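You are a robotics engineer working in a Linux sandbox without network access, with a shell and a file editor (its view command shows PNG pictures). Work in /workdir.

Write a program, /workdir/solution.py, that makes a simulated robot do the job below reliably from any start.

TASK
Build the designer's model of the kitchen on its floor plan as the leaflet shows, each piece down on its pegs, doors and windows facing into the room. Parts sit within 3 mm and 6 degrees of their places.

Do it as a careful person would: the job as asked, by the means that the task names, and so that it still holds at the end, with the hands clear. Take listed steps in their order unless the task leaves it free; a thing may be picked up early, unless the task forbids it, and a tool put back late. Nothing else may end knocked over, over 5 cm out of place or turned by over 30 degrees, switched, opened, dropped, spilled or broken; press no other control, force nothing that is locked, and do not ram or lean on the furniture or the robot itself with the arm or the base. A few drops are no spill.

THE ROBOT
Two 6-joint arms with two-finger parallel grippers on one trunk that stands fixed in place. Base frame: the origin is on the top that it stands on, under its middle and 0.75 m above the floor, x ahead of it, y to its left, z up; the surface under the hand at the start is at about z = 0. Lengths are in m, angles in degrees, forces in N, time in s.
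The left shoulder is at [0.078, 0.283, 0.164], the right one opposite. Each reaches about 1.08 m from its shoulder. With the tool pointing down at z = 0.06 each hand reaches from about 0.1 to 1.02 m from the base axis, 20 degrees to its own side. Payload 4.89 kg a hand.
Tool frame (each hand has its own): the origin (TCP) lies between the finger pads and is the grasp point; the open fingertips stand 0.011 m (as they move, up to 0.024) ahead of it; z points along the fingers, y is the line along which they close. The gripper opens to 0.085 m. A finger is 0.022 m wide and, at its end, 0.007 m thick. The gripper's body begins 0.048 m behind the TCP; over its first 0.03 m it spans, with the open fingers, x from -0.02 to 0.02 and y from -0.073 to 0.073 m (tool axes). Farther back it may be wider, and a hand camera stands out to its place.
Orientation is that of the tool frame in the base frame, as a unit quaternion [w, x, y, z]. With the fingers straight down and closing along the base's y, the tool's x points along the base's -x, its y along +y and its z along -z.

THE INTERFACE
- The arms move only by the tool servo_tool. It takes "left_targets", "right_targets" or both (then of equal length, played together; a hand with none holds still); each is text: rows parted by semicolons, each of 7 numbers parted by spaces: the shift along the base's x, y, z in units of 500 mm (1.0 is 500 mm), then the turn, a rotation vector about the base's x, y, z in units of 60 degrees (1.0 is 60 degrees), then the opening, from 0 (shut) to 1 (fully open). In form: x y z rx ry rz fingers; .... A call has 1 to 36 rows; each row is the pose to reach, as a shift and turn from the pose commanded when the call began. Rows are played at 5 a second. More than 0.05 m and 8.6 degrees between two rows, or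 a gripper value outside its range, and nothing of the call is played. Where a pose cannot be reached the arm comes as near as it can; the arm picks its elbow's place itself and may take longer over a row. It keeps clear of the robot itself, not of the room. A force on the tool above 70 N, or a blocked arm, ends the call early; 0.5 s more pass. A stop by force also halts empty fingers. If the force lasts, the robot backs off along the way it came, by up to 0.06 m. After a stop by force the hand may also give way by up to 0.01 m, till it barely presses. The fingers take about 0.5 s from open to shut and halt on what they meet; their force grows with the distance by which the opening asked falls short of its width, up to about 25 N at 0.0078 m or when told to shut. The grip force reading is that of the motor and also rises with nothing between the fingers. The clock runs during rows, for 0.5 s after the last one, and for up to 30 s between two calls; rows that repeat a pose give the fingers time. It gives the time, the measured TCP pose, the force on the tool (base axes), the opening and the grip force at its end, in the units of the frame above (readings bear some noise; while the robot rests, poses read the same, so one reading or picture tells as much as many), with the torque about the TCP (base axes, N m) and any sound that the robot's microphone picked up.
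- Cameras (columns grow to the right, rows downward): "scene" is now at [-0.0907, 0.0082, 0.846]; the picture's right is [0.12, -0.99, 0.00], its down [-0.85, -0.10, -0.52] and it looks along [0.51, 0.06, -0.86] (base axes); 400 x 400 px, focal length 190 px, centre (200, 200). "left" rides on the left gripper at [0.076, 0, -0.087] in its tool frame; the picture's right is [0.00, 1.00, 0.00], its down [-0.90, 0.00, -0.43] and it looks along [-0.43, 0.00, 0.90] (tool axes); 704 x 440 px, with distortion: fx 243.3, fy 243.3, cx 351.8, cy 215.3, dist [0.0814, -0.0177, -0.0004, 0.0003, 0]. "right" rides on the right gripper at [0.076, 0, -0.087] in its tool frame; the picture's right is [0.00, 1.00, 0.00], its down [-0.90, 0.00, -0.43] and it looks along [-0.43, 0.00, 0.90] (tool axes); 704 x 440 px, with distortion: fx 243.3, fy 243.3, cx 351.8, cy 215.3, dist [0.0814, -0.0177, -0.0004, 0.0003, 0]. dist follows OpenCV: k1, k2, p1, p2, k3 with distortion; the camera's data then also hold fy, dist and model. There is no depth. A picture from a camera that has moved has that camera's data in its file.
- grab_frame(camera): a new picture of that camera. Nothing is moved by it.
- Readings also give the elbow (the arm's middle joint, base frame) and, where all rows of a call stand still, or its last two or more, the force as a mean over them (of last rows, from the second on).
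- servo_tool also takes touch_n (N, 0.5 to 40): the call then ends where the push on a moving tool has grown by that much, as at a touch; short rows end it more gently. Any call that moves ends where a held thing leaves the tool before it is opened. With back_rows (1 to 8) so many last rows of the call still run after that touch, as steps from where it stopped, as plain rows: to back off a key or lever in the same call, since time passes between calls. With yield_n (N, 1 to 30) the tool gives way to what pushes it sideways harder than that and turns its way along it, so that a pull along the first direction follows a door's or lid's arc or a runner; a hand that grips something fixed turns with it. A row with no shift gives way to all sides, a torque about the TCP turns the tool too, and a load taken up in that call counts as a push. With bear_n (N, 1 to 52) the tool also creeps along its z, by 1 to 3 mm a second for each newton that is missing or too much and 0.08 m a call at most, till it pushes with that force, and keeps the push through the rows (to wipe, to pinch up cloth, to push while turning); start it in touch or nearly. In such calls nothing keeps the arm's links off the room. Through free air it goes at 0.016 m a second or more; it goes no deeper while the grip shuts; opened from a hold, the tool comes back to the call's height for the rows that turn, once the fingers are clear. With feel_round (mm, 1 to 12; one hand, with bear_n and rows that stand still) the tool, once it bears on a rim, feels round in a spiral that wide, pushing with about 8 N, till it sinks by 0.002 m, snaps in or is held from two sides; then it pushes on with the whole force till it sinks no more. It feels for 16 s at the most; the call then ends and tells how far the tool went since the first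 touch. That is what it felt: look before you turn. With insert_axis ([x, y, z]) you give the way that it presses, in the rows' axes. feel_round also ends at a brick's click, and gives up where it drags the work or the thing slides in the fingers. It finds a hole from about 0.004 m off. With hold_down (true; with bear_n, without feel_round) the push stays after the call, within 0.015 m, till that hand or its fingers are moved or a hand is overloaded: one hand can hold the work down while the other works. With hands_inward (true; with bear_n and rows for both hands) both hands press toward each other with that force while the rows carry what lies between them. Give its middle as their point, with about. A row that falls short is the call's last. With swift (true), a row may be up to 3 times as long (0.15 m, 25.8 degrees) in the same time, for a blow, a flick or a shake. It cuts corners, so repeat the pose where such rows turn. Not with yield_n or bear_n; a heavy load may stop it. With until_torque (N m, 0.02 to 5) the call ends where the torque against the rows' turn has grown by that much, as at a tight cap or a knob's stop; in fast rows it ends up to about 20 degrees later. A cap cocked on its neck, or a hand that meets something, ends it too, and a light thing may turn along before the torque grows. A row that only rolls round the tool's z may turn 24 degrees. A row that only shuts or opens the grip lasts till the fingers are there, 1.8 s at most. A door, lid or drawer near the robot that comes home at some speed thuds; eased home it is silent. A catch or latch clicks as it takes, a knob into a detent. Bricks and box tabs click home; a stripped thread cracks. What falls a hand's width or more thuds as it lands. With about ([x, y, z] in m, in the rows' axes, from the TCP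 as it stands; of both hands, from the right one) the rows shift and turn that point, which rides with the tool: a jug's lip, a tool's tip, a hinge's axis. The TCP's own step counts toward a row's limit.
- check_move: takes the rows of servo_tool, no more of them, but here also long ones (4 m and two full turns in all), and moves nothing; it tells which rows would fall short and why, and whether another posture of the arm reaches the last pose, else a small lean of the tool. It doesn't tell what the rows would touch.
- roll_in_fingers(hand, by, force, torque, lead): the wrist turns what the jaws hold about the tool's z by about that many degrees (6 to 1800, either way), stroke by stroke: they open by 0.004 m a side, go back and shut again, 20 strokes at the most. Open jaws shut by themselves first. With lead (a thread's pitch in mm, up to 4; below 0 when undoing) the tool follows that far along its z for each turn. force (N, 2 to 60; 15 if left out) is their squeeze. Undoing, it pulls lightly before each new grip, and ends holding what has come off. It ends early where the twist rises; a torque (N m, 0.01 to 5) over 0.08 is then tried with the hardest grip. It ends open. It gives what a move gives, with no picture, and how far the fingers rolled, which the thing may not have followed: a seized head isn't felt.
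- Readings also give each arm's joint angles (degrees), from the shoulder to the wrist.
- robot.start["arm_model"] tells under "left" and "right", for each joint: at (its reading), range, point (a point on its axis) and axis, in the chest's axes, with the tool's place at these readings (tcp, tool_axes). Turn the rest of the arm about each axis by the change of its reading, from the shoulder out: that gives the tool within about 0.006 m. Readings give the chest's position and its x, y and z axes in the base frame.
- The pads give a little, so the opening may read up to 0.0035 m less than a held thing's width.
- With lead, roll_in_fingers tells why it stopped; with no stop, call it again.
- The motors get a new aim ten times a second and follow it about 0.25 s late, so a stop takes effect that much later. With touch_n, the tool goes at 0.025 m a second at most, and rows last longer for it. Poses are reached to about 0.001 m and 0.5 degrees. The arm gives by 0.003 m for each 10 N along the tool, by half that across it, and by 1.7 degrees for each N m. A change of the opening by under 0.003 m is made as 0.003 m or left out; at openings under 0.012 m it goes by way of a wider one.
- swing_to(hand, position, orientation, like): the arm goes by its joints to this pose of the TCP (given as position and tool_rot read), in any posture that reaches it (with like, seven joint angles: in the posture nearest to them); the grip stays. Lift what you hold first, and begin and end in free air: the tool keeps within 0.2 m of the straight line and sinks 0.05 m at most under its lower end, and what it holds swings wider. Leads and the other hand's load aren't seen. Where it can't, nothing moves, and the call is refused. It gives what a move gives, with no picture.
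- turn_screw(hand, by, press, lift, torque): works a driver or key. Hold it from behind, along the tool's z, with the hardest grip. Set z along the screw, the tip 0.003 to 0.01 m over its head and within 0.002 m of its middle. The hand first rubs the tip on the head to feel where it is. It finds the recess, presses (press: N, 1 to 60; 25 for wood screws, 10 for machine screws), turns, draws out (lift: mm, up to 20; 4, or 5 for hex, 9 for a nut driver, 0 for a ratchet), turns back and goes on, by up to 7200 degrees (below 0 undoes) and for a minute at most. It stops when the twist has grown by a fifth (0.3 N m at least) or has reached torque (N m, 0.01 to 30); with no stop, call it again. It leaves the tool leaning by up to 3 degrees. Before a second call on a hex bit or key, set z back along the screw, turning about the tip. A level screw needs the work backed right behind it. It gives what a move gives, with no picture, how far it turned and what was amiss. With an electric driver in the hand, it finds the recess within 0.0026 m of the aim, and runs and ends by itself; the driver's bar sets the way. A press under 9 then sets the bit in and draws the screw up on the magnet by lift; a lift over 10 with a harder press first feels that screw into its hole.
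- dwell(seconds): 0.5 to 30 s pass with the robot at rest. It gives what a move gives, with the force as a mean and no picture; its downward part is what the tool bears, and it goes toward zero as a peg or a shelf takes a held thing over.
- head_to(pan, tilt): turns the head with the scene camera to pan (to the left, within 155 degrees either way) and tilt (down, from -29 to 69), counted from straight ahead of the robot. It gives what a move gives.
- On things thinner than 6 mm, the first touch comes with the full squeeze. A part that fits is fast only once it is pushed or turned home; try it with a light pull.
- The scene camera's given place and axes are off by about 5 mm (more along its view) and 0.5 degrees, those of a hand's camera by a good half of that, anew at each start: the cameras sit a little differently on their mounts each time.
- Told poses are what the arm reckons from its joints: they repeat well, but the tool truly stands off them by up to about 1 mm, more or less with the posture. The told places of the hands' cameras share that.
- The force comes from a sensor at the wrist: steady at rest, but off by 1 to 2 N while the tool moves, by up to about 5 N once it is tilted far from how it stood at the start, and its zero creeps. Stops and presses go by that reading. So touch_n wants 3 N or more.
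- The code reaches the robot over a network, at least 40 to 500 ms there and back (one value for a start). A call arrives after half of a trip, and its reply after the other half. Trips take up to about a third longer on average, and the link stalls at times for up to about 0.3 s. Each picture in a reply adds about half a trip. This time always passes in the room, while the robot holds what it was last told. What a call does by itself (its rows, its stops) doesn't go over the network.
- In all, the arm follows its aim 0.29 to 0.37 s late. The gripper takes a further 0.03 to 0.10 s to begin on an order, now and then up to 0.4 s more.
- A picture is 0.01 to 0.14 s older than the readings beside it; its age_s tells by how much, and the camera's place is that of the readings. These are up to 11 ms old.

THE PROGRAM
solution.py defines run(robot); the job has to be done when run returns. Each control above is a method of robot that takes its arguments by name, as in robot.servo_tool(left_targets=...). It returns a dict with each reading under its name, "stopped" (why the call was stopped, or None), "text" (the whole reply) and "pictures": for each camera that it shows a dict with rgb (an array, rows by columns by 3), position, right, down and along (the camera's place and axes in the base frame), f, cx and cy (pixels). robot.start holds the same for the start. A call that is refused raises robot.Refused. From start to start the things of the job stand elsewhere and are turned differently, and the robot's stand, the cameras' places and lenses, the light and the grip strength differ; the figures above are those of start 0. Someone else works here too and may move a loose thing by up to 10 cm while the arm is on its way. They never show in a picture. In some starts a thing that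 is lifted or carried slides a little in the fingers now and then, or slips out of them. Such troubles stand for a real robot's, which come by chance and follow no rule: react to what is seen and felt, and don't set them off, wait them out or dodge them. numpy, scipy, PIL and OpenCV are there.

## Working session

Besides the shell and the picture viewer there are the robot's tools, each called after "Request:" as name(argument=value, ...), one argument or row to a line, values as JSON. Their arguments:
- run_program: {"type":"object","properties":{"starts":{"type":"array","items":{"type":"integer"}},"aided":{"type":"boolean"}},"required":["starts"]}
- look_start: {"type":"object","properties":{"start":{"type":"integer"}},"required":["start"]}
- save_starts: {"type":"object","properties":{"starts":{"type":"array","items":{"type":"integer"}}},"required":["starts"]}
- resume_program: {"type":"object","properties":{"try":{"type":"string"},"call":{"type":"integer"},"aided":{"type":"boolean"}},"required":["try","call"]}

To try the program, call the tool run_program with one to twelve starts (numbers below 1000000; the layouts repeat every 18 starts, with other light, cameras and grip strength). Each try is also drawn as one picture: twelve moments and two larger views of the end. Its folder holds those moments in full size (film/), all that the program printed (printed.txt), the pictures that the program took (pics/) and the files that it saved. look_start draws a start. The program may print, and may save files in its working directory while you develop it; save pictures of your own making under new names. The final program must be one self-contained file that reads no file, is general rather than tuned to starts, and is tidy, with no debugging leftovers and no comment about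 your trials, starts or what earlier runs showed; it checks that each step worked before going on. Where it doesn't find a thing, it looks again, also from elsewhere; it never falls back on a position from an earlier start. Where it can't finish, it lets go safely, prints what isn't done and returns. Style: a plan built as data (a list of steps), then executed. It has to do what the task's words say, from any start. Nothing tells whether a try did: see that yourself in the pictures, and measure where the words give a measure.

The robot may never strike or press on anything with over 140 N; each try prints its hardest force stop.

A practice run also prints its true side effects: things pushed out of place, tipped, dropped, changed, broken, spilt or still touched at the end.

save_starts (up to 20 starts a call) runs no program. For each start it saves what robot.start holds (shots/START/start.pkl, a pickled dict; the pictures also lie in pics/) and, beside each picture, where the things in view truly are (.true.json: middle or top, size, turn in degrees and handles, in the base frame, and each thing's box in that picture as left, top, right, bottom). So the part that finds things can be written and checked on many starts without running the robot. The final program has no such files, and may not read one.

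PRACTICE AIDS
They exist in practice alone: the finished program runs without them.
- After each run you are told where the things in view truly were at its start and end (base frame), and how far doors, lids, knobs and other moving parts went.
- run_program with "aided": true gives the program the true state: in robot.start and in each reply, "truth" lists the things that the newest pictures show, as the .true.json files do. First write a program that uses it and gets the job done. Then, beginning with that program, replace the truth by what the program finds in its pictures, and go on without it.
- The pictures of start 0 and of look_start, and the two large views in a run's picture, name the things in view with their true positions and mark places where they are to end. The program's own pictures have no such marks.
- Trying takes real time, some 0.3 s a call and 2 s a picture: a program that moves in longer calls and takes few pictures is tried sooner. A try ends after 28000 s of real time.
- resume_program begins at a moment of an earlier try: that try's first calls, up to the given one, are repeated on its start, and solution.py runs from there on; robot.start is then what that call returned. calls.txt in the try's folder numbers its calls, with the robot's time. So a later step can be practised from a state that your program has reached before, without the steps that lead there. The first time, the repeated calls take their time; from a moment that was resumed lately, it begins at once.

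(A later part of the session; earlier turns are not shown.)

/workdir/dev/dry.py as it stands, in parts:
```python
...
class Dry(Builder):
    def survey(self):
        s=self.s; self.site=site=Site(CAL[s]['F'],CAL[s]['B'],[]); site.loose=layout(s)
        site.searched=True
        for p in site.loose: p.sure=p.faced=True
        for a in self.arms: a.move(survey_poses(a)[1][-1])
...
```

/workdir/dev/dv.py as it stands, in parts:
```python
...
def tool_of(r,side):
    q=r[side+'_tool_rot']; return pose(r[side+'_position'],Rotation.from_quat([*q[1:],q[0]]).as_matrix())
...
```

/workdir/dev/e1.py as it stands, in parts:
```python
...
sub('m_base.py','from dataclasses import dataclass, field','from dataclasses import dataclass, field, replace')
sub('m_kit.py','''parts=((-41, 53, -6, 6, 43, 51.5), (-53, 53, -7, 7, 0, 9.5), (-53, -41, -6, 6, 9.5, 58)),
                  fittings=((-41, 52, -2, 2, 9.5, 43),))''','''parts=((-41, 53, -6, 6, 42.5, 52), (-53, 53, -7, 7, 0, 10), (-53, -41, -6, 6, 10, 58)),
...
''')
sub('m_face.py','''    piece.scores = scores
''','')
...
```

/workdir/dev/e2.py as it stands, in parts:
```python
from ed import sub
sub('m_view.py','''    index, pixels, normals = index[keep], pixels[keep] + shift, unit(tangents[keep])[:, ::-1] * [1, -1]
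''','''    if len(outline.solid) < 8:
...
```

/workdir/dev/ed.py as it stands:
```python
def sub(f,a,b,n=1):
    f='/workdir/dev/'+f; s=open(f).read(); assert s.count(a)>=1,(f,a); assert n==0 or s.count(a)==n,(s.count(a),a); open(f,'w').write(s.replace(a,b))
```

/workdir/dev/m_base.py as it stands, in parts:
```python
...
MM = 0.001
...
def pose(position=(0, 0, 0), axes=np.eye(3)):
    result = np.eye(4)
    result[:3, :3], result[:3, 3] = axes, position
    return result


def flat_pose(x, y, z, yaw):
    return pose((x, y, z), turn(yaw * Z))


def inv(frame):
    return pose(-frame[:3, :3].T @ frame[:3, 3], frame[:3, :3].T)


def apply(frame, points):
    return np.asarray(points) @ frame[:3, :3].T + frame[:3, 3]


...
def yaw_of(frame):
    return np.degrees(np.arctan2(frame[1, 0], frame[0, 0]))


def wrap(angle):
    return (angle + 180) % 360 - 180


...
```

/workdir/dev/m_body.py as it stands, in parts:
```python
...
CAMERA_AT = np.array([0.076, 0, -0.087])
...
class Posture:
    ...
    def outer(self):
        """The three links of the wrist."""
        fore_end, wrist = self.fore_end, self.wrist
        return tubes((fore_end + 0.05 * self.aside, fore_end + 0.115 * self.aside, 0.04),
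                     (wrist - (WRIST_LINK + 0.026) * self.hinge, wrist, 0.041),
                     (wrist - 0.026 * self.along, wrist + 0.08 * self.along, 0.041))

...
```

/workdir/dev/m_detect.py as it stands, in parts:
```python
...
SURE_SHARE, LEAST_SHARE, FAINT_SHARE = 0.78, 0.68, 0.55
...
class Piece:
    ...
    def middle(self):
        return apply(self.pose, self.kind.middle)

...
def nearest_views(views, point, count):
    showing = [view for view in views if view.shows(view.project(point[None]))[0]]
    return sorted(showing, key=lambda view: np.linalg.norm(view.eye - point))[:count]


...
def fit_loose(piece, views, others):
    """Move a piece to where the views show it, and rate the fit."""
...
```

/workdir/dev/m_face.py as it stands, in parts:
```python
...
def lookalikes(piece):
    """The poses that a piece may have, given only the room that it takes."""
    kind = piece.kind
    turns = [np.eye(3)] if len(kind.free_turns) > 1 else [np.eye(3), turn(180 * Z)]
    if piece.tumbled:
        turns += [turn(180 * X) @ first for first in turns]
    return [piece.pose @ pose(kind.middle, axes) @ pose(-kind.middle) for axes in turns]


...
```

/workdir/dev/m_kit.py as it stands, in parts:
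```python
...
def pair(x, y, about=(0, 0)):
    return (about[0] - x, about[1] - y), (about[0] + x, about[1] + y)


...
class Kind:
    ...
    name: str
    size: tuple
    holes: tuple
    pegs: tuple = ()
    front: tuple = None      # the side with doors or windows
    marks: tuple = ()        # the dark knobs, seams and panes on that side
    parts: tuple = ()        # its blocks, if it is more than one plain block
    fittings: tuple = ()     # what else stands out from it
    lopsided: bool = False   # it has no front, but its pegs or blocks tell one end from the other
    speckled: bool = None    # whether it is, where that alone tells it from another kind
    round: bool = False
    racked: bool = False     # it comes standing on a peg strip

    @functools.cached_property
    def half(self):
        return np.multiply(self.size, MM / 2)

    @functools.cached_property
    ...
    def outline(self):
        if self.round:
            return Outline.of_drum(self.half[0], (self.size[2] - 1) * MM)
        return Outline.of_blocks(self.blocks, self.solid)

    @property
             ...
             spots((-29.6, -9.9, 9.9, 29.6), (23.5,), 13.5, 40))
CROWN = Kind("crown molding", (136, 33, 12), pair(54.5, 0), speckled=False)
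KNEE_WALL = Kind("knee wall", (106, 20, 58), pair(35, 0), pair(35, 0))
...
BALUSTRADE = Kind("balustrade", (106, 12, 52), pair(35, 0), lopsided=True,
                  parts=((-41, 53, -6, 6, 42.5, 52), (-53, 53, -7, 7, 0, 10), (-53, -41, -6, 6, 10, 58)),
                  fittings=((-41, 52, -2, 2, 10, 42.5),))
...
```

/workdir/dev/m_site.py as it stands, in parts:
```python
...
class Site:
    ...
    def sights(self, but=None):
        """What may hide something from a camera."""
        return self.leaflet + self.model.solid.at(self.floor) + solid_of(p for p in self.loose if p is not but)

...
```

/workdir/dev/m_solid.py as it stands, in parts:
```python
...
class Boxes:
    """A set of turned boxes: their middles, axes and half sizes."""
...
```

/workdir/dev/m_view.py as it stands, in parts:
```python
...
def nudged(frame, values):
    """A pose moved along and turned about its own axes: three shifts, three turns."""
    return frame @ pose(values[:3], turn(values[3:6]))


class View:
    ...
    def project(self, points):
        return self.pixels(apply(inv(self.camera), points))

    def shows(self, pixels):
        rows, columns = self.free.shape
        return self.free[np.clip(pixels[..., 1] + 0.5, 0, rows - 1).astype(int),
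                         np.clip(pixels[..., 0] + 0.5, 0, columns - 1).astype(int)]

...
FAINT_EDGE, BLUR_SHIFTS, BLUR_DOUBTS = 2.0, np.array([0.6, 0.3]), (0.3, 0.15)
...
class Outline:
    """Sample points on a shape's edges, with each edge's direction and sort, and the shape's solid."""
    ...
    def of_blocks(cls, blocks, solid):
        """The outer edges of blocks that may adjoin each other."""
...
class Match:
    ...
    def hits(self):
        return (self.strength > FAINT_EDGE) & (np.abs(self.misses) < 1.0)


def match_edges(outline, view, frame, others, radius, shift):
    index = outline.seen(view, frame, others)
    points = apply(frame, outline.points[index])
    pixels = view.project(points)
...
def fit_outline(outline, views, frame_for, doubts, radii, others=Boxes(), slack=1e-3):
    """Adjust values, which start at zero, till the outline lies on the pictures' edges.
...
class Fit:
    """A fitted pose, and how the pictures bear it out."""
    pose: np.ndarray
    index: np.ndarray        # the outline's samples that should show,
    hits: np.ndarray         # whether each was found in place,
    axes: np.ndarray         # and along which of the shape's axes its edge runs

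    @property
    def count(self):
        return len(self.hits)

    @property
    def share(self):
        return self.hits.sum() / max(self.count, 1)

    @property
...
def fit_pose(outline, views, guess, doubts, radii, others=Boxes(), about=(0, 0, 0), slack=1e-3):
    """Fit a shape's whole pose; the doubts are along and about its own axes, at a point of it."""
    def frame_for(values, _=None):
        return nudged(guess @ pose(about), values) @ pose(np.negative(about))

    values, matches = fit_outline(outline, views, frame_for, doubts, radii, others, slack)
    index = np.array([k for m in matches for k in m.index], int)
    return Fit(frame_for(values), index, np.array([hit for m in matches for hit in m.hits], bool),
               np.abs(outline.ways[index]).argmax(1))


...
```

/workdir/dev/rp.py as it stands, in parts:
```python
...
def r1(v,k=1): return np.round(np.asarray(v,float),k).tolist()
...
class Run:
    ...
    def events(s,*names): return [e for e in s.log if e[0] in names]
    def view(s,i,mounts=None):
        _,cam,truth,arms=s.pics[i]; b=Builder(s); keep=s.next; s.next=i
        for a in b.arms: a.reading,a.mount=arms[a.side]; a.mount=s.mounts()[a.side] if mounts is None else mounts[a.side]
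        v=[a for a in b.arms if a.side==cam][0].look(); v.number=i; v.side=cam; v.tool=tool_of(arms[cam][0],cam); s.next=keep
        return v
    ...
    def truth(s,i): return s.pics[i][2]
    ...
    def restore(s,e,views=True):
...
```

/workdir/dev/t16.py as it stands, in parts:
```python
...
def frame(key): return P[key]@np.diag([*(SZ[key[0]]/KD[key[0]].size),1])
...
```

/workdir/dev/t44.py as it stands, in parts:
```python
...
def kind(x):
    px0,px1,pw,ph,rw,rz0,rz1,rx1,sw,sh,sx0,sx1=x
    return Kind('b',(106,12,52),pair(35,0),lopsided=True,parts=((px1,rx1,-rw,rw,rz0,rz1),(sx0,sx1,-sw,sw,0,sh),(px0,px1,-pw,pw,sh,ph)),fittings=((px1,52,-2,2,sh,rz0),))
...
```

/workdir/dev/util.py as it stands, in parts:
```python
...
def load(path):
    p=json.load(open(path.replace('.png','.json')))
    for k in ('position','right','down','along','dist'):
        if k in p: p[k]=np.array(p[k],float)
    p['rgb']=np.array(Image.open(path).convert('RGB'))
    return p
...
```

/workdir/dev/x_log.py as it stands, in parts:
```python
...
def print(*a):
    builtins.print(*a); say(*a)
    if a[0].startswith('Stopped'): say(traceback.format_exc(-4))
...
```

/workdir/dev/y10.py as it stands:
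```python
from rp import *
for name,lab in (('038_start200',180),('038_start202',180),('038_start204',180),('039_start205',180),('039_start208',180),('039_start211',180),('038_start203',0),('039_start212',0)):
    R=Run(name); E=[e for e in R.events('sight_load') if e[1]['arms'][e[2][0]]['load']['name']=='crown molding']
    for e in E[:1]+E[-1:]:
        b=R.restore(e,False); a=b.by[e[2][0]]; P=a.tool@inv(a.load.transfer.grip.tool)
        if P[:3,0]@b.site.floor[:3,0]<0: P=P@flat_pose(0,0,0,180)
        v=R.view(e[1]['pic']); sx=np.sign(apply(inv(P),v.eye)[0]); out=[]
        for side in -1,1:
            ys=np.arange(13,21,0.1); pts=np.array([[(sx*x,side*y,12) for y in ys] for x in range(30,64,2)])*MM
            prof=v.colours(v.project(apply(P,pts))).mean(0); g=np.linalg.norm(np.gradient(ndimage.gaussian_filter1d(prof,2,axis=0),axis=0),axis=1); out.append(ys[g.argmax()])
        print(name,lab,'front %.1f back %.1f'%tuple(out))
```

```bash
cd /workdir; export OMP_NUM_THREADS=1 OPENBLAS_NUM_THREADS=1; python dev/y10.py; cat dev/x_log.py; cat dev/dv.py; cat dev/y1.py; ls runs | tail -40
```

```text
038_start200 180 front 16.5 back 17.6
038_start200 180 front 16.5 back 17.7
038_start202 180 front 16.3 back 17.9
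038_start202 180 front 16.4 back 17.7
038_start204 180 front 16.0 back 18.0
038_start204 180 front 16.1 back 17.9
039_start205 180 front 15.8 back 18.1
039_start205 180 front 16.2 back 17.9
039_start208 180 front 15.4 back 17.8
039_start208 180 front 15.6 back 18.6
039_start211 180 front 16.2 back 18.0
039_start211 180 front 16.1 back 18.0
038_start203 0 front 16.3 back 16.6
038_start203 0 front 16.3 back 16.6
039_start212 0 front 17.6 back 16.8
039_start212 0 front 17.6 back 16.5


# ---- development log (not part of the final program) ----
import pickle, time, traceback
LOG, STATE = [], dict(pics=0, t=0.0, truth=None, b=None, step=None)
import builtins
TRACE = open('trace.txt', 'w')
def say(*a): builtins.print('%5.0f' % STATE['t'], *a, flush=True, file=TRACE)
def print(*a):
    builtins.print(*a); say(*a)
    if a[0].startswith('Stopped'): say(traceback.format_exc(-4))
def r1(v, k=1): return str(np.round(np.asarray(v, float), k).tolist()).replace(' ', '')
def slim(a): return {k: v for k, v in a.reading.items() if k not in ('pictures', 'text', 'truth', 'arm_model')}
def snap(b):
    s = b.site
    return dict(pic=STATE['pics'], t=STATE['t'], floor=s.floor, leaflet=vars(s.leaflet), racks=vars(s.bare_racks), built=[PLAN.index(st) for st in s.built],
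        step=STATE['step'] and PLAN.index(STATE['step']), suspects=[PLAN.index(st) for st in s.suspects], loose=[{**vars(p), 'kind': p.kind.name} for p in s.loose], lost=[{**vars(p), 'kind': p.kind.name} for p in s.lost],
        views=[v.number for v in s.views],
        arms={a.side: dict(reading=slim(a), aim=a.aim, mount=a.mount, opening=a.opening,
            load=a.load and dict(name=a.load.piece.kind.name, hold=a.load.hold, grip=vars(a.load.transfer.grip), goal=a.load.transfer.goal, release=a.load.transfer.release)) for a in b.arms})
class Spy:
    def __init__(s, robot): s._r = robot; s.start = robot.start; s.Refused = robot.Refused
    def __getattr__(s, name):
        f = getattr(s._r, name)
        def g(**k):
            r = f(**k); STATE['t'] = r.get('time', STATE['t'])
            if name == 'grab_frame':
                STATE['pics'] += 1; STATE['truth'] = r.get('truth')
                LOG.append(('pic', k['camera'], r.get('truth'), {a.side: (slim(a), a.mount) for a in STATE['b'].arms}))
            if (STATE['t'] > 5500 or STATE['t'] > STATE.get('progress', 0) + 1500) and name == 'grab_frame': raise SystemError('too long')
            if r.get('stopped'): say('STOPPED', r['stopped'][:120])
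            t = r.get('text', '')
            for w in ('thud', 'click', 'crack', 'sound'):
                if w in t: say('SOUND', t[max(0, t.index(w) - 40):t.index(w) + 60].replace('\n', ' ')); break
            return r
        return g
def wrap_method(cls, name, before=None, after=None, log=True):
    f = getattr(cls, name)
    def g(self, *a, **k):
        b = STATE['b']
        if log and b and b.site is not None: LOG.append((name, snap(b), [getattr(x, 'side', None) or getattr(getattr(x, 'kind', None), 'name', None) or getattr(x, 'number', None) or (x if isinstance(x, (bool, np.bool_, np.ndarray)) else None) for x in a]))
        if before: before(self, *a, **k)
        r = f(self, *a, **k)
        if after: after(self, r, *a, **k)
        return r
    setattr(cls, name, g)
_fit_pose = fit_pose
FITS = []
def fit_pose(*a, **k):
    r = _fit_pose(*a, **k); FITS.append(r); del FITS[:-60]; return r
_calibrate = calibrate
def calibrate(*a):
    r = _calibrate(*a); say('calibrate %.2f' % r.share, r1(r.mount[:3] / MM), r1(r.mount[3:], 2)); return r
def fs(f): return '%.2f/%.2f/%d' % (f.share, f.even_share, f.count)
def true_of(kind, near):
    tt = [t for t in STATE['truth'] or [] if t['name'].endswith(kind.name)]
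    return min(tt, key=lambda t: np.linalg.norm(t['centre'][:2] - near[:2])) if tt else None
def terr(kind, frame):
    c = apply(frame, (kind.solid.corners().reshape(-1, 3).max(0) + kind.solid.corners().reshape(-1, 3).min(0)) / 2); t = true_of(kind, c)
    return t and r1((t['centre'] - c) / MM) + ' %.0f' % wrap(t['yaw'] - yaw_of(frame))
def _looked(a, v): v.number = STATE['pics'] - 1
def _pick(b, p, t):
    g = t.grip
    say('PICK', p.kind.name, t.arm.side, r1(p.middle, 2), 'w%.0f o%.0f' % (g.width / MM, t.opening / MM), 'contact', r1(g.contact / MM, 0), 'lean %.0f' % np.linalg.norm(t.arm.yaw_and_lean(t.tool_at(p))[1]), 'merit %.2f' % g.merit(p.kind, (p.pose, t.goal)))
def _approached(b, r, p, t): say('  over %.2f' % p.share, 'true-est', terr(p.kind, p.pose))
def _picked(b, r, p, t):
    a = t.arm; LOG.append(('lifted', snap(b), [a.side]))
def slid_by(a, hold):
    g = a.load.transfer.grip; sl = pose(-g.contact) @ g.tool @ hold @ pose(g.contact)
    return r1(sl[:3, 3] / MM) + r1(rotvec_of(sl))
def off(frame, place):
    d = inv(place) @ frame
    return r1(d[:3, 3] / MM) + r1(rotvec_of(d @ flat_pose(0, 0, 0, -30 * round(yaw_of(d) / 30))))
def _sight(b, *a): FITS.clear()
def _sighted(b, seen, a, w, e=None):
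    fit = [f for f in FITS if f.pose is seen][0]
    k = a.load.piece.kind; n = 2 if w else 1
    say('  sight' + '+' * bool(e) + '*' * bool(w), ' '.join('%.2f' % f.share for f in FITS[:n]), fs(FITS[n]), *(['SLID', fs(fit)] if fit is not FITS[n] else []), 'at', off(fit.pose, b.site.floor @ STATE['step'].pose),
        'slid', slid_by(a, a.load.hold), 'true', terr(k, a.tool @ inv(a.load.transfer.grip.tool)))
def _push(b, a, home): STATE['f'] = a.force; STATE['pushing'] = []
def _played(a, r, *x, **k):
    if STATE.get('pushing') is not None: STATE['pushing'].append(r1(a.force - STATE['f']) + ' %.1f' % ((a.tool[2, 3] - a.aim[2, 3]) / MM))
def _pushed(b, r, a, home): say('  push', r, *STATE['pushing']); STATE['pushing'] = None
def _stands(b, *a): STATE['n'] = STATE['pics']
def _stood(b, r, st, v):
    f = FITS[-1]
    if len(v) < 2 or not r or f.merit < 0.7: say('  stands', st.kind.name, r, fs(f), off(f.pose, b.site.floor @ st.pose), 'looks', STATE['pics'] - STATE['n'], 'true', terr(st.kind, b.site.floor @ st.pose))
def _surveyed(b, r): say('survey', r1(b.site.floor[:2, 3], 3), r1(yaw_of(b.site.floor)), 'missing', [k.name for k in b.site.missing()], [(p.kind.name[:5], int(p.share * 100)) for p in b.site.loose if not p.sure])
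def _detected(s, r, span, lying):
    if lying: say('detect', r1(span, 2), 'missing', [k.name for k in s.missing()], [(p.kind.name[:5], int(p.share * 100), r1(p.middle, 3), r1(p.up, 0)) for p in s.loose[-2:] + s.doubtful[:2]])
def _examine(b, p): STATE['was'] = p.share
def _examined(b, r, p): say('examine', p.kind.name, p.sure, '%.2f -> %.2f' % (STATE['was'], p.share), r1(p.middle, 2), 'true-est', terr(p.kind, p.pose))
def _face(b, p): STATE['n'] = STATE['pics']
def _faced(b, r, p):
    if STATE['pics'] > STATE['n']: say('face', p.kind.name, p.faced, 'looks', STATE['pics'] - STATE['n'])
wrap_method(Arm, 'look', None, _looked, False)
wrap_method(Arm, 'play', None, _played, False)
wrap_method(Site, 'detect', None, _detected)
wrap_method(Site, 'note')
wrap_method(Builder, 'approach', None, _approached)
wrap_method(Builder, 'pick', _pick, _picked)
wrap_method(Builder, 'plan')
wrap_method(Builder, 'sight_load', _sight, _sighted)
wrap_method(Builder, 'push', _push, _pushed)
wrap_method(Builder, 'stands', _stands, _stood)
wrap_method(Builder, 'survey', lambda b: STATE.update(b=b), _surveyed)
wrap_method(Builder, 'examine', _examine, _examined)
wrap_method(Builder, 'face', _face, _faced)
wrap_method(Builder, 'mend')
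wrap_method(Builder, 'set_down', lambda b, a, g: say('  set down', r1(g[:3, 3], 2)))
wrap_method(Builder, 'watch', None, lambda b, r, a, g, e: r or say('  watch', r))
def _fetch(b, st):
    if len(b.site.built) > STATE.get('most', -1): STATE.update(most=len(b.site.built), progress=STATE['t'])
    STATE['step'] = st; pickle.dump(LOG, open('log.pkl', 'wb'))
wrap_method(Builder, 'fetch', _fetch, None, False)
wrap_method(Builder, 'put_aside')
wrap_method(Builder, 'check', lambda b, v: (len(b.site.suspects) > len(v) and len(v) < 2) and say('  suspects', [s.kind.name for s in b.site.suspects]), None, False)
_run = run
def run(robot):
    t0 = time.process_time()
    try:
        _run(Spy(robot))
    except Exception:
        print(traceback.format_exc())
    finally:
        pickle.dump(LOG, open('log.pkl', 'wb')); say('end cpu', round(time.process_time() - t0), 'pics', STATE['pics'])
import sys,pickle,glob,time,os
sys.path.insert(0,'/workdir/dev')
from util import sheet,gam,Image
MODS=[m for m in ['base','solid','body','view','kit','floor','face','detect','lean','arm','plan','grip','site','move','find','hand','work'] if os.path.exists(f'/workdir/dev/m_{m}.py')]
exec(compile(''.join(open(os.environ.get('SRC','/workdir/dev')+f'/m_{m}.py').read() for m in MODS),'sol','exec'),globals())
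SH={'left':np.array([0.06,0.42,0.164]),'right':np.array([0.06,-0.42,0.164])}
def tool_of(r,side):
    q=r[side+'_tool_rot']; return pose(r[side+'_position'],Rotation.from_quat([*q[1:],q[0]]).as_matrix())
def survey(s): return pickle.load(open(f'/workdir/runs/{"007" if s<9 else "008"}_start{s}/survey.pkl','rb'))
def mkview(x,mount=np.zeros(6)):
    r=x['r'];side=x['side'];other='left' if side=='right' else 'right'
    cov=[hand_at(tool_of(r,side),r[side+'_width'])[:-2].grown(0.001),hand_at(tool_of(r,other),r[other+'_width'])]+[Posture(SH[k],tool_of(r,k)).links for k in SH]
    v=View(x['pic'],mount,cov); v.side=side; return v
def truth(o):
    d={}
    for x in o:
        for t in x['truth'] or []: d[(t['name'].replace('model ',''),tuple(t['centre']))]=t
    return d
def draw(v,pts,col=(255,0,0),im=None,sc=2):
    if im is None: im=cv2.resize(v.rgb.astype(np.uint8),None,fx=sc,fy=sc,interpolation=cv2.INTER_CUBIC)
    for p in v.project(pts): 
        q=np.round((p+0.5)*sc-0.5).astype(int)
        if 0<=q[0]<im.shape[1] and 0<=q[1]<im.shape[0]: im[q[1]:q[1]+1+(sc>2),q[0]:q[0]+1+(sc>2)]=col
    return im
from rp import *
import time
for name in sys.argv[1:]:
    R=Run(name); e=R.events('detect')[0]; b=R.restore(e); s=b.site; t=time.time()
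    s.leaflet=LEAFLET_SOLID.at(find_leaflet(s.views,s.floor)); s.detect(TABLE_SPAN,False)
    print(name,round(time.time()-t),'missing',[k.name for k in s.missing()],[(p.kind.name[:5],int(p.share*100),r1(p.middle,3)) for p in s.loose if not p.sure or p.kind in (BIN,BALUSTRADE)],[(p.kind.name[:5],int(p.share*100),r1(p.middle,3)) for p in s.doubtful if p.kind is BIN][:3],flush=True)
027_start21
027_start22
027_start24
028_start22
030_start10
030_start13
030_start14
030_start15
030_start16
030_start24
031_start14
032_start12
033_start25
033_start29
033_start30
033_start31
033_start35
033_start40
034_start20
034_start23
034_start26
034_start27
035_start27
036_start20
037_start108
037_start109
037_start111
037_start116
037_start119
037_start120
038_start200
038_start202
038_start203
038_start204
039_start205
039_start207
039_start208
039_start211
039_start212
039_start213
```

```bash
cd /workdir; export OMP_NUM_THREADS=1 OPENBLAS_NUM_THREADS=1; cat > dev/z1.py <<'E'
from rp import *
T={}
for s in range(18):
    for (n,c),t in truth(survey(s)).items():
        if 'crown' in n: T[s]=t
pickle.dump(T,open('dev/crown_truth.pkl','wb'))
for s,t in T.items(): print(s,r1(t['centre'],3),t['yaw'],t.get('size'))
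E
python dev/z1.py
```

```text
0 [0.156, -0.282, 0.006] 1.0 [0.136, 0.033, 0.012]
1 [0.152, -0.341, 0.006] -86.0 [0.136, 0.033, 0.012]
2 [0.272, -0.189, 0.006] -2.0 [0.136, 0.033, 0.012]
3 [0.1, -0.227, 0.006] -10.0 [0.136, 0.033, 0.012]
4 [0.253, -0.263, 0.006] -90.0 [0.136, 0.033, 0.012]
5 [0.232, -0.414, 0.006] 2.0 [0.136, 0.033, 0.012]
6 [0.11, -0.263, 0.006] -154.0 [0.136, 0.033, 0.012]
7 [0.188, -0.202, 0.006] -96.0 [0.136, 0.033, 0.012]
8 [0.135, -0.2, 0.006] 120.0 [0.136, 0.033, 0.012]
9 [0.23, -0.27, 0.006] -99.0 [0.136, 0.033, 0.012]
10 [0.225, -0.345, 0.006] -91.0 [0.136, 0.033, 0.012]
11 [-0.04, -0.299, 0.006] -22.0 [0.136, 0.033, 0.012]
12 [0.199, -0.28, 0.006] 3.0 [0.136, 0.033, 0.012]
13 [0.193, -0.435, 0.006] 71.0 [0.136, 0.033, 0.012]
14 [0.223, -0.243, 0.006] 103.0 [0.136, 0.033, 0.012]
15 [0.143, -0.3, 0.006] 7.0 [0.136, 0.033, 0.012]
16 [0.166, -0.199, 0.006] 175.0 [0.136, 0.033, 0.012]
17 [0.144, -0.289, 0.006] -128.0 [0.136, 0.033, 0.012]
```

```bash
cd /workdir; export OMP_NUM_THREADS=1 OPENBLAS_NUM_THREADS=1; cat > dev/z2.py <<'E'
from rp import *
T=pickle.load(open('dev/crown_truth.pkl','rb'))
out={}
for d in sorted(glob.glob('runs/03[3789]_*')):
    name=os.path.basename(d); s=int(name.split('start')[1])%18
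    try: R=Run(name)
    except Exception as e: print(name,e); continue
    E=[e for e in R.events('lifted') if e[1]['arms'][e[2][0]]['load']['name']=='crown molding']
    P=[e for e in R.events('pick') if e[2][0]=='crown molding']
    if not P: continue
    b=R.restore(P[0],False); p=[q for q in b.site.loose if q.kind is CROWN][0]
    if np.linalg.norm(p.middle[:2]-T[s]['centre'][:2])>0.005: print(name,'moved'); continue
    if abs(wrap(yaw_of(p.pose)-T[s]['yaw']))>90: p.pose=p.pose@flat_pose(0,0,0,180)
    last=E[0][1]['pic'] if E else P[0][1]['pic']
    b0=R.restore(R.events('mend')[0],False); p0=[q for q in b0.site.loose if q.kind is CROWN]
    o0=b0.site.sights(p0[0] if p0 else None); o1=b.site.sights(p)
    vs=[]
    for i in range(last):
        _,cam,_,arms=R.pics[i]; eye=apply(tool_of(arms[cam][0],cam),CAMERA_AT)
        if np.linalg.norm(eye-p.middle)<0.4:
            v=R.view(i)
            if v.shows(v.project(p.middle[None]))[0]: vs.append((i,o0 if i<P[0][1]['pic'] else o1))
    out[name]=(p.pose,[(i,vars(o)) for i,o in vs]); print(name,len(vs),flush=True)
pickle.dump(out,open('dev/crown_views.pkl','wb'))
E
time python dev/z2.py
```

```text
033_start25 15
033_start29 5
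033_start30 10
033_start31 8
033_start35 10
033_start40 18
037_start108 12
037_start111 8
037_start116 7
037_start119 3
037_start120 9
038_start200 23
038_start202 12
038_start203 17
038_start204 16
039_start205 20
039_start208 14
039_start211 15
039_start212 19
039_start213 8
real	2m33.406s
user	2m16.101s
sys	0m16.275s
```

```bash
cd /workdir; export OMP_NUM_THREADS=1 OPENBLAS_NUM_THREADS=1; cat > dev/z3.py <<'E'
from rp import *
D=pickle.load(open('dev/crown_views.pkl','rb'))
o=CROWN.outline
LIP=replace(o,points=o.points-1.4*MM*Y*((o.points[:,1]<-16.4*MM)&(o.points[:,2]>7*MM))[:,None])
def cost(v,frame,others):
    def ff(values,_=None): return nudged(frame@pose(CROWN.middle),values)@pose(-CROWN.middle)
    vals,m=fit_outline(LIP,[v],ff,(MM,MM,MM,0.1,0.1,0.5),(3,2,1.5),others)
    if not m: return 0,0,0
    m=m[0]; return np.mean((m.strength>FAINT_EDGE)/(1+(m.misses/0.4)**2)), m.hits.mean(), len(m.index)
for name,(P,vs) in D.items():
    R=Run(name); row=[]
    for i,o in vs:
        v=R.view(i); o=Boxes(**o); e=apply(inv(P),v.eye); d=np.linalg.norm(e)
        if d>0.33: continue
        a,b=cost(v,P,o),cost(v,P@flat_pose(0,0,0,180),o)
        if a[2]<30: continue
        row.append((d,'d%.2f r%+.0f %.2f %+.2f'%(d,np.degrees(np.arctan2(e[1],e[2])),a[1],a[0]-b[0])))
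    print(name,' | '.join(r for _,r in sorted(row)[:7]),flush=True)
E
time python dev/z3.py
```

```text
033_start25 d0.16 r-2 0.99 +0.02 | d0.21 r+27 0.99 +0.23 | d0.23 r-31 0.91 -0.02 | d0.27 r+59 0.99 -0.04 | d0.29 r+56 1.00 +0.16 | d0.30 r-1 0.91 -0.01 | d0.31 r+18 0.98 +0.11
033_start29 d0.17 r-1 1.00 +0.01 | d0.26 r+35 0.99 +0.11 | d0.26 r-12 1.00 +0.08 | d0.30 r+36 0.99 +0.03 | d0.31 r-47 0.96 -0.04
033_start30 d0.16 r+0 0.92 +0.00 | d0.26 r+45 0.98 +0.12 | d0.27 r+37 0.97 +0.07 | d0.30 r+0 1.00 +0.01 | d0.30 r+0 1.00 -0.00
033_start31 d0.16 r-0 0.63 -0.22 | d0.31 r-25 1.00 +0.14 | d0.31 r-34 1.00 +0.26 | d0.32 r-0 1.00 -0.01
033_start35 d0.17 r-0 1.00 +0.00 | d0.27 r+6 0.99 +0.31 | d0.32 r+28 0.98 +0.07 | d0.32 r-0 1.00 -0.00
033_start40 d0.15 r-1 0.99 +0.02 | d0.16 r+16 0.89 +0.38 | d0.16 r+16 0.94 +0.33 | d0.19 r-15 0.99 +0.31 | d0.19 r+21 0.91 +0.13 | d0.19 r+26 0.92 +0.09 | d0.19 r-28 0.93 +0.12
037_start108 d0.16 r+1 0.91 +0.02 | d0.17 r+11 0.81 +0.13 | d0.24 r+30 0.97 +0.23 | d0.29 r+45 1.00 +0.18 | d0.30 r+0 1.00 +0.00
037_start111 d0.19 r-0 0.99 +0.02 | d0.29 r+36 0.99 +0.15 | d0.31 r-0 1.00 +0.02
037_start116 d0.16 r+1 0.96 +0.02 | d0.27 r-47 0.91 +0.28 | d0.29 r+0 1.00 -0.00
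037_start119 d0.18 r-0 1.00 +0.00 | d0.26 r-39 0.98 +0.16 | d0.30 r+37 1.00 +0.14
037_start120 d0.15 r-0 1.00 +0.01 | d0.26 r+29 0.99 +0.21 | d0.27 r+36 0.97 +0.04 | d0.30 r-0 1.00 -0.00 | d0.30 r-0 1.00 +0.00
038_start200 d0.17 r-2 0.99 -0.01 | d0.18 r-4 1.00 +0.01 | d0.19 r-16 0.60 -0.00 | d0.22 r-23 0.81 +0.06 | d0.30 r+21 1.00 +0.03 | d0.30 r+21 0.99 +0.02 | d0.30 r+21 1.00 +0.02
038_start202 d0.16 r+0 1.00 +0.00 | d0.17 r+16 0.92 +0.19 | d0.19 r+20 0.97 +0.14 | d0.22 r+29 0.97 +0.17 | d0.29 r+27 0.99 +0.13 | d0.30 r+9 0.89 -0.15 | d0.31 r+0 1.00 -0.01
038_start203 d0.16 r-1 1.00 +0.49 | d0.22 r-5 0.98 +0.02 | d0.25 r+49 1.00 +0.03 | d0.29 r-0 1.00 +0.01 | d0.30 r-18 0.73 -0.07 | d0.30 r+41 1.00 +0.15 | d0.31 r+51 1.00 -0.04
038_start204 d0.17 r-1 1.00 +0.00 | d0.18 r-17 0.93 +0.16 | d0.22 r+2 0.99 +0.02 | d0.26 r+12 0.69 -0.24 | d0.27 r-21 0.95 +0.29 | d0.29 r+1 0.99 +0.04 | d0.30 r+19 0.89 +0.24
039_start205 d0.16 r-1 1.00 +0.01 | d0.17 r+22 0.97 +0.27 | d0.21 r+28 0.99 +0.44 | d0.22 r-30 0.75 -0.05 | d0.27 r+59 0.99 -0.03 | d0.30 r-0 1.00 -0.01 | d0.31 r+18 0.97 +0.20
039_start208 d0.16 r-2 1.00 +0.00 | d0.19 r+6 0.99 +0.15 | d0.26 r-21 0.87 +0.04 | d0.29 r-14 0.74 -0.12 | d0.29 r+57 1.00 +0.02 | d0.31 r-1 1.00 -0.00 | d0.31 r+3 1.00 +0.25
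039_start211 d0.15 r-0 1.00 +0.01 | d0.24 r-46 0.99 +0.17 | d0.26 r+31 0.99 +0.31 | d0.26 r+25 0.99 +0.34 | d0.28 r-51 1.00 +0.22 | d0.30 r+35 0.98 +0.24 | d0.30 r-1 0.97 -0.01
039_start212 d0.14 r-2 0.97 +0.65 | d0.16 r-1 1.00 +0.00 | d0.18 r-5 1.00 +0.01 | d0.21 r-19 0.99 +0.33 | d0.28 r-17 0.77 +0.09 | d0.29 r-8 0.98 +0.21 | d0.30 r-50 1.00 +0.26
039_start213 d0.15 r-2 0.94 +0.01 | d0.26 r-14 0.99 +0.11 | d0.28 r-1 1.00 +0.02 | d0.32 r+12 0.68 -0.18
real	0m59.086s
user	0m53.336s
sys	0m5.665s
```

```bash
cd /workdir; grep -n -i -A3 "crown" runs/038_start203/trace.txt runs/039_start212/trace.txt | cut -c1-220 | head -50; grep -n -i -B1 -A2 "crown" runs/039_start213/trace.txt | cut -c1-220 | head -40
```

```text
runs/038_start203/trace.txt:84:  848 PICK crown molding left [0.23,-0.41,0.01] w33 o49 contact [-23.0,0.0,9.0] lean 12 merit -0.02
runs/038_start203/trace.txt-85-  889   over 0.77 true-est None
runs/038_start203/trace.txt-86-  897   set down [0.3,-0.35,0.0]
runs/038_start203/trace.txt-87-  910 STOPPED stopped in row 23 (left hand): the force on the tool changed by as much as was asked; the commanded pose now lies on the
runs/038_start203/trace.txt:88:  940 examine crown molding True 0.77 -> 0.82 [0.3,-0.35,0.01] true-est None
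runs/038_start203/trace.txt:89:  940 PICK crown molding left [0.3,-0.35,0.01] w33 o49 contact [-0.0,0.0,7.0] lean 0 merit 0.97
runs/038_start203/trace.txt-90-  960   over 0.79 true-est None
runs/038_start203/trace.txt-91-  986   sight* 1.00 0.92 0.38/0.44/201 SLID 0.77/0.78/230 at [0.6,-1.9,31.5][0.4,0.6,0.2] slid [1.6,-0.6,-5.1][0.3,0.4,-0.1] true None
runs/038_start203/trace.txt-92-  991   sight* 0.98 0.93 0.75/0.81/225 at [-0.2,0.7,7.5][-0.4,0.1,0.2] slid [1.7,0.3,-4.8][-0.3,0.5,-0.2] true None
--
runs/038_start203/trace.txt:95: 1019   stands crown molding True 0.70/0.69/233 [0.0,0.1,-0.2][0.4,-0.1,-0.0] looks 1 true None
runs/038_start203/trace.txt-96- 1019 PICK knee wall right [0.47,-0.32,0.03] w20 o36 contact [-0.0,0.0,43.0] lean 0 merit 0.97
runs/038_start203/trace.txt-97- 1033   over 0.79 true-est None
runs/038_start203/trace.txt-98- 1062   sight* 0.83 0.89 0.81/0.75/152 SLID 0.89/0.87/152 at [3.3,0.8,31.6][0.1,-0.9,-0.2] slid [1.1,0.4,-0.4][0.1,-1.0,-0.1] true None
--
runs/038_start203/trace.txt:194: 2106   stands crown molding True 0.73/0.60/153 [-1.1,1.1,-1.0][1.3,-0.1,0.3] looks 0 true None
runs/038_start203/trace.txt-195- 2115 The kitchen is built.
runs/038_start203/trace.txt-196- 2115 end cpu 587 pics 258
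--
runs/039_start212/trace.txt:74:  935 PICK crown molding left [0.22,-0.24,0.01] w33 o49 contact [-0.0,0.0,7.0] lean 0 merit 0.97
runs/039_start212/trace.txt-75-  952   over 0.81 true-est None
runs/039_start212/trace.txt-76-  982   sight* 0.95 0.87 0.62/0.67/180 at [0.2,0.2,36.8][0.1,-0.0,0.3] slid [1.1,0.1,0.0][-0.1,-0.0,-0.0] true None
runs/039_start212/trace.txt-77-  987   sight* 0.99 0.88 0.71/0.77/214 SLID 0.74/0.85/215 at [-0.2,-1.3,16.4][0.5,0.0,0.4] slid [1.0,-0.9,0.3][0.5,0.1,0.1] true None
--
runs/039_start212/trace.txt:81: 1024   stands crown molding True 0.63/0.62/395 [-0.0,-0.4,0.3][-1.4,0.1,-0.0] looks 2 true None
runs/039_start212/trace.txt-82- 1029   stands china cupboard True 0.98/0.94/57 [0.0,-0.4,-0.5][0.2,-0.4,0.2] looks 1 true None
runs/039_start212/trace.txt-83- 1029 PICK knee wall right [0.47,-0.2,0.03] w20 o36 contact [-0.0,0.0,43.0] lean 0 merit 0.97
runs/039_start212/trace.txt-84- 1040   over 0.87 true-est None
64-  757   stands pantry True 0.95/0.97/108 [2.3,-0.2,0.1][-0.1,-1.1,-0.4] looks 0 true None
65:  757 PICK crown molding left [0.14,-0.3,0.01] w33 o49 contact [9.0,0.0,9.0] lean 22 merit 0.14
66-  811   over 0.85 true-est None
67-  818   set down [0.35,-0.22,0.0]
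68-  843 STOPPED stopped in row 24 (left hand): the force on the tool changed by as much as was asked; the commanded pose now lies on the
69:  878 examine crown molding False 0.85 -> 0.66 [0.35,-0.23,0.01] true-est None
70:  892 detect [0.13,0.57,-0.45,-0.01] missing [] [('sink ', 73, '[0.39,0.332,0.005]', '[0.0,0.0,1.0]'), ('crown', 69, '[0.223,-0.099,0.04]', '[0.0,1.0,0.0]'), ('crown', 51, '[0.346,-0.228,0.006]', '[0.0,0.0,1.0]'), ('c
71:  936 examine crown molding False 0.70 -> 0.40 [0.23,-0.08,0.04] true-est None
72:  963 detect [0.13,0.57,-0.45,-0.01] missing ['crown molding'] [('pedal', 85, '[0.16,-0.152,0.012]', '[0.0,0.0,1.0]'), ('sink ', 73, '[0.39,0.332,0.005]', '[0.0,0.0,1.0]'), ('crown', 48, '[0.352,-0.103,0.039]', '[0.0,
73:  963 detect [-0.2,0.8,-0.66,0.66] missing ['crown molding'] [('pedal', 85, '[0.16,-0.152,0.012]', '[0.0,0.0,1.0]'), ('sink ', 73, '[0.39,0.332,0.005]', '[0.0,0.0,1.0]'), ('crown', 58, '[0.294,0.049,0.028]', '[0.0,0.0
74: 1011 examine crown molding False 0.58 -> 0.36 [0.3,0.07,0.03] true-est None
75: 1032 detect [-0.01,0.43,-0.51,-0.07] missing ['crown molding'] [('pedal', 87, '[0.161,-0.152,0.012]', '[0.0,0.0,1.0]'), ('sink ', 73, '[0.39,0.332,0.005]', '[0.0,0.0,1.0]'), ('crown', 44, '[0.36,-0.22,0.006]', '[0.0,
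76: 1063 detect [-0.01,0.43,-0.51,-0.07] missing ['crown molding'] [('pedal', 87, '[0.161,-0.152,0.012]', '[0.0,0.0,1.0]'), ('sink ', 73, '[0.39,0.332,0.005]', '[0.0,0.0,1.0]'), ('crown', 54, '[0.424,-0.103,0.088]', '[-1
77: 1097 detect [0.27,0.71,-0.51,-0.07] missing ['crown molding'] [('pedal', 87, '[0.161,-0.152,0.012]', '[0.0,0.0,1.0]'), ('sink ', 73, '[0.39,0.332,0.005]', '[0.0,0.0,1.0]'), ('crown', 43, '[0.36,-0.22,0.006]', '[0.0,0
78: 1132 detect [0.27,0.71,-0.51,-0.07] missing ['crown molding'] [('pedal', 87, '[0.161,-0.152,0.012]', '[0.0,0.0,1.0]'), ('sink ', 73, '[0.39,0.332,0.005]', '[0.0,0.0,1.0]'), ('crown', 40, '[0.323,-0.241,0.006]', '[0.0
79: 1164 detect [-0.05,0.39,-0.31,0.13] missing ['crown molding'] [('pedal', 87, '[0.161,-0.152,0.012]', '[0.0,0.0,1.0]'), ('sink ', 73, '[0.39,0.332,0.005]', '[0.0,0.0,1.0]'), ('crown', 46, '[0.29,-0.102,0.091]', '[-1.0
80: 1198 detect [-0.05,0.39,-0.31,0.13] missing ['crown molding'] [('pedal', 87, '[0.161,-0.152,0.012]', '[0.0,0.0,1.0]'), ('sink ', 73, '[0.39,0.332,0.005]', '[0.0,0.0,1.0]')]
81: 1228 detect [-0.01,0.43,-0.67,-0.23] missing ['crown molding'] [('pedal', 89, '[0.161,-0.152,0.012]', '[0.0,0.0,1.0]'), ('sink ', 73, '[0.39,0.332,0.005]', '[0.0,0.0,1.0]')]
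82: 1259 detect [-0.01,0.43,-0.67,-0.23] missing ['crown molding'] [('pedal', 89, '[0.161,-0.152,0.012]', '[0.0,0.0,1.0]'), ('sink ', 73, '[0.39,0.332,0.005]', '[0.0,0.0,1.0]')]
83: 1290 detect [0.15,0.59,-0.71,-0.27] missing ['crown molding'] [('pedal', 89, '[0.161,-0.152,0.012]', '[0.0,0.0,1.0]'), ('sink ', 73, '[0.39,0.332,0.005]', '[0.0,0.0,1.0]'), ('crown', 52, '[0.452,-0.442,0.063]', '[-1.
84: 1321 detect [0.15,0.59,-0.71,-0.27] missing ['crown molding'] [('pedal', 89, '[0.161,-0.152,0.012]', '[0.0,0.0,1.0]'), ('sink ', 73, '[0.39,0.332,0.005]', '[0.0,0.0,1.0]')]
85: 1347 detect [0.31,0.75,-0.67,-0.23] missing ['crown molding'] [('pedal', 89, '[0.161,-0.152,0.012]', '[0.0,0.0,1.0]'), ('sink ', 73, '[0.39,0.332,0.005]', '[0.0,0.0,1.0]')]
86: 1374 detect [0.31,0.75,-0.67,-0.23] missing ['crown molding'] [('pedal', 89, '[0.161,-0.152,0.012]', '[0.0,0.0,1.0]'), ('sink ', 73, '[0.39,0.332,0.005]', '[0.0,0.0,1.0]')]
87: 1398 detect [-0.17,0.27,-0.43,0.01] missing ['crown molding'] [('pedal', 87, '[0.161,-0.152,0.012]', '[0.0,0.0,1.0]'), ('sink ', 73, '[0.39,0.332,0.005]', '[0.0,0.0,1.0]'), ('crown', 42, '[0.239,-0.097,0.039]', '[0.0
88: 1425 detect [-0.17,0.27,-0.43,0.01] missing ['crown molding'] [('pedal', 87, '[0.161,-0.152,0.012]', '[0.0,0.0,1.0]'), ('sink ', 73, '[0.39,0.332,0.005]', '[0.0,0.0,1.0]')]
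89: 1453 detect [0.43,0.87,-0.43,0.01] missing ['crown molding'] [('pedal', 87, '[0.161,-0.152,0.012]', '[0.0,0.0,1.0]'), ('sink ', 73, '[0.39,0.332,0.005]', '[0.0,0.0,1.0]')]
90: 1482 detect [0.43,0.87,-0.43,0.01] missing ['crown molding'] [('pedal', 87, '[0.161,-0.152,0.012]', '[0.0,0.0,1.0]'), ('sink ', 73, '[0.39,0.332,0.005]', '[0.0,0.0,1.0]')]
91: 1506 detect [-0.01,0.43,-0.15,0.29] missing ['crown molding'] [('pedal', 87, '[0.161,-0.152,0.012]', '[0.0,0.0,1.0]'), ('sink ', 73, '[0.39,0.332,0.005]', '[0.0,0.0,1.0]'), ('crown', 47, '[0.349,0.196,0.03]', '[0.0,0
92: 1539 detect [-0.01,0.43,-0.15,0.29] missing ['crown molding'] [('pedal', 87, '[0.161,-0.152,0.012]', '[0.0,0.0,1.0]'), ('sink ', 73, '[0.39,0.332,0.005]', '[0.0,0.0,1.0]'), ('crown', 46, '[0.308,0.146,0.037]', '[0.0,
93: 1568 detect [0.47,0.91,-0.59,-0.15] missing ['crown molding'] [('pedal', 87, '[0.161,-0.152,0.012]', '[0.0,0.0,1.0]'), ('sink ', 73, '[0.39,0.332,0.005]', '[0.0,0.0,1.0]')]
94: 1597 detect [0.47,0.91,-0.59,-0.15] missing ['crown molding'] [('pedal', 87, '[0.161,-0.152,0.012]', '[0.0,0.0,1.0]'), ('sink ', 73, '[0.39,0.332,0.005]', '[0.0,0.0,1.0]')]
95: 1634 detect [-0.17,0.27,-0.15,0.29] missing ['crown molding'] [('pedal', 87, '[0.161,-0.152,0.012]', '[0.0,0.0,1.0]'), ('sink ', 73, '[0.39,0.332,0.005]', '[0.0,0.0,1.0]'), ('crown', 49, '[0.256,0.222,0.038]', '[0.0,
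96: 1687 detect [-0.17,0.27,-0.15,0.29] missing ['crown molding'] [('pedal', 87, '[0.161,-0.152,0.012]', '[0.0,0.0,1.0]'), ('sink ', 73, '[0.39,0.332,0.005]', '[0.0,0.0,1.0]'), ('crown', 41, '[0.261,-0.113,0.09]', '[-1.0
97: 1714 detect [0.15,0.59,0.01,0.45] missing ['crown molding'] [('pedal', 87, '[0.161,-0.152,0.012]', '[0.0,0.0,1.0]'), ('sink ', 73, '[0.39,0.332,0.005]', '[0.0,0.0,1.0]'), ('crown', 52, '[0.358,0.329,0.013]', '[0.0,1.
98: 1745 detect [0.15,0.59,0.01,0.45] missing ['crown molding'] [('pedal', 87, '[0.161,-0.152,0.012]', '[0.0,0.0,1.0]'), ('sink ', 78, '[0.391,0.332,0.005]', '[0.0,0.0,1.0]')]
99: 1774 detect [-0.01,0.43,0.01,0.45] missing ['crown molding'] [('pedal', 87, '[0.161,-0.152,0.012]', '[0.0,0.0,1.0]'), ('sink ', 78, '[0.391,0.332,0.005]', '[0.0,0.0,1.0]')]
100: 1809 detect [-0.01,0.43,0.01,0.45] missing ['crown molding'] [('pedal', 87, '[0.161,-0.152,0.012]', '[0.0,0.0,1.0]'), ('sink ', 77, '[0.39,0.332,0.005]', '[0.0,0.0,1.0]')]
101: 1837 detect [-0.17,0.27,0.01,0.45] missing ['crown molding'] [('pedal', 87, '[0.161,-0.152,0.012]', '[0.0,0.0,1.0]'), ('sink ', 77, '[0.39,0.332,0.005]', '[0.0,0.0,1.0]')]
102: 1865 detect [-0.17,0.27,0.01,0.45] missing ['crown molding'] [('pedal', 87, '[0.161,-0.152,0.012]', '[0.0,0.0,1.0]'), ('sink ', 77, '[0.39,0.332,0.005]', '[0.0,0.0,1.0]')]
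103: 1894 detect [0.31,0.75,0.09,0.53] missing ['crown molding'] [('pedal', 87, '[0.161,-0.152,0.012]', '[0.0,0.0,1.0]'), ('sink ', 77, '[0.39,0.332,0.005]', '[0.0,0.0,1.0]'), ('crown', 45, '[0.465,0.172,0.089]', '[-1.0,
```

```bash
cd /workdir/dev; export OMP_NUM_THREADS=1 OPENBLAS_NUM_THREADS=1; python - <<'E'
from ed import sub
sub('m_kit.py','''    lopsided: bool = False   # it has no front, but its pegs or blocks tell one end from the other
''','''    lip: float = 0.0         # how far its top juts out on the near side
    lopsided: bool = False   # it has no doors, but its pegs or else its shape tell which way round it goes
''')
sub('m_kit.py','''        return Outline.of_blocks(self.blocks, self.solid)
''','''        plain = Outline.of_blocks(self.blocks, self.solid)
        jutting = np.isclose(plain.points[:, 1], -self.half[1]) & (plain.points[:, 2] > self.half[2] + MM)
        return replace(plain, points=plain.points - self.lip * MM * np.outer(jutting, Y))
''')
sub('m_kit.py','pair(54.5, 0), speckled=False)','pair(54.5, 0), lip=1.4, lopsided=True, speckled=False)')
sub('m_view.py','''        return (self.strength > FAINT_EDGE) & (np.abs(self.misses) < 1.0)
''','''        return (self.strength > FAINT_EDGE) & (np.abs(self.misses) < 1.0)

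    @property
    def closeness(self):
        return (self.strength > FAINT_EDGE) / (1 + (self.misses / 0.4) ** 2)
''')
sub('m_view.py','''    axes: np.ndarray         # and along which of the shape's axes its edge runs
''','''    axes: np.ndarray         # and along which of the shape's axes its edge runs
    closeness: float         # like the share, but with near misses counting for less
''')
sub('m_view.py','''               np.abs(outline.ways[index]).argmax(1))''','''               np.abs(outline.ways[index]).argmax(1), sum(m.closeness.sum() for m in matches) / max(len(index), 1))''')
sub('m_face.py','''    return [piece.pose @ pose(kind.middle, axes) @ pose(-kind.middle) for axes in turns]''','''    pivot = kind.middle - kind.lip * MM / 2 * Y
    return [piece.pose @ pose(pivot, axes) @ pose(-pivot) for axes in turns]''')
E
cd ..; cat > dev/z4.py <<'E'
from rp import *
TT={s:truth(survey(s)) for s in range(18)} if not os.path.exists('dev/all_truth.pkl') else pickle.load(open('dev/all_truth.pkl','rb'))
pickle.dump(TT,open('dev/all_truth.pkl','wb'))
def sc(p,views,others):
    a=b=0; row=[]
    for v in nearest_views(views,p.middle,8):
        f=[fit_pose(p.kind.outline,[v],fr,(MM,MM,MM,0.1,0.1,0.5),(2,1.5),others) for fr in lookalikes(p)]
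        m=max(x.share for x in f)
        if m>FAINT_SHARE: a+=2*(f[0].share-f[1].share); x=2*m**4*(f[0].closeness-f[1].closeness); b+=x; row.append(x)
    return np.array([a,b]),np.array(row)
for d in sorted(glob.glob('runs/03[3789]_*'))[int(sys.argv[1])::2]:
    name=os.path.basename(d); s=int(name.split('start')[1])%18; R=Run(name); out=[name]
    for K in CROWN,BALUSTRADE:
        E=[e for e in R.events('face') if e[2][0]==K.name]
        if not E: continue
        b=R.restore(E[0],False); p=[q for q in b.site.loose if q.kind is K][0]
        t=[t for (n,c),t in TT[s].items() if n.endswith(K.name)]
        if not t or np.linalg.norm(p.middle[:2]-t[0]['centre'][:2])>0.008: out.append('moved'); continue
        near=sorted(E[0][1]['views'],key=lambda i:np.linalg.norm(apply(tool_of(R.pics[i][3][R.pics[i][1]][0],R.pics[i][1]),CAMERA_AT)-p.middle))[:16]
        views=[R.view(i) for i in near]; o=b.site.sights(p); fit_loose(p,views,o)
        sg=1 if abs(wrap(yaw_of(p.pose)-t[0]['yaw']))<90 else -1
        m,row=sc(p,views,o); out.append('%s %.2f %s %s'%(K.name[:5],p.share,r1(sg*m,2),r1(sg*row,2) if K is CROWN else ''))
    print(*out,flush=True)
E
python dev/z4.py 0 > /tmp/a0 2>&1 & sleep 45; python dev/z4.py 1 > /tmp/a1 2>&1; wait; cat /tmp/a0 /tmp/a1
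```

```text
033_start25 crown 0.00 [0.0, 0.0] [] moved
033_start30 crown 0.78 [0.52, 0.25] [0.16, 0.0, -0.0, -0.1, 0.03, 0.07, -0.03, 0.11] moved
033_start35 crown 0.85 [1.39, 1.69] [0.56, 0.07, 0.04, 0.49, 0.34, 0.05, -0.04, 0.18] moved
037_start108 crown 0.90 [0.72, 1.24] [0.15, 0.38, 0.35, 0.07, 0.3, -0.14, 0.03, 0.1] moved
037_start111 crown 0.00 [0.0, 0.0] [] moved
037_start119 crown 0.85 [0.23, 0.32] [0.32] moved
038_start200 crown 0.75 [0.15, 0.69] [0.02, -0.0, 0.06, 0.7, -0.08] moved
038_start203 crown 0.67 [0.01, -0.03] [-0.03] moved
039_start205 crown 0.81 [0.57, 0.55] [0.63, -0.03, 0.0, -0.04] moved
039_start208 crown 0.81 [0.04, 0.29] [0.02, -0.05, -0.04, 0.04, 0.12, 0.21] moved
039_start212 crown 0.83 [0.72, 0.63] [0.4, 0.21, 0.02] moved
033_start29 crown 0.81 [0.44, 0.6] [0.2, 0.37, 0.04]
033_start31 crown 0.00 [0.0, 0.0] [] moved
033_start40 crown 0.61 [4.66, 3.34] [0.44, 0.59, 0.4, 0.14, 0.59, 0.18, 0.66, 0.35] moved
037_start109
037_start116 crown 0.97 [0.49, 0.9] [0.45, 0.44] moved
037_start120 crown 0.82 [1.59, 0.97] [0.36, 0.0, -0.0, 0.06, 0.08, -0.06, 0.12, 0.41]
038_start202 crown 0.78 [0.48, 1.47] [0.27, 0.23, 0.29, 0.24, -0.3, 0.52, 0.18, 0.03] moved
038_start204 crown 0.88 [-0.02, 0.29] [0.29] moved
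039_start207
039_start211 crown 0.87 [2.28, 1.96] [0.5, 0.13, 0.55, 0.31, 0.47] moved
039_start213 crown 0.92 [-0.05, 0.55] [0.19, -0.38, -0.53, 0.48, -0.01, 0.62, 0.2, -0.01]
```

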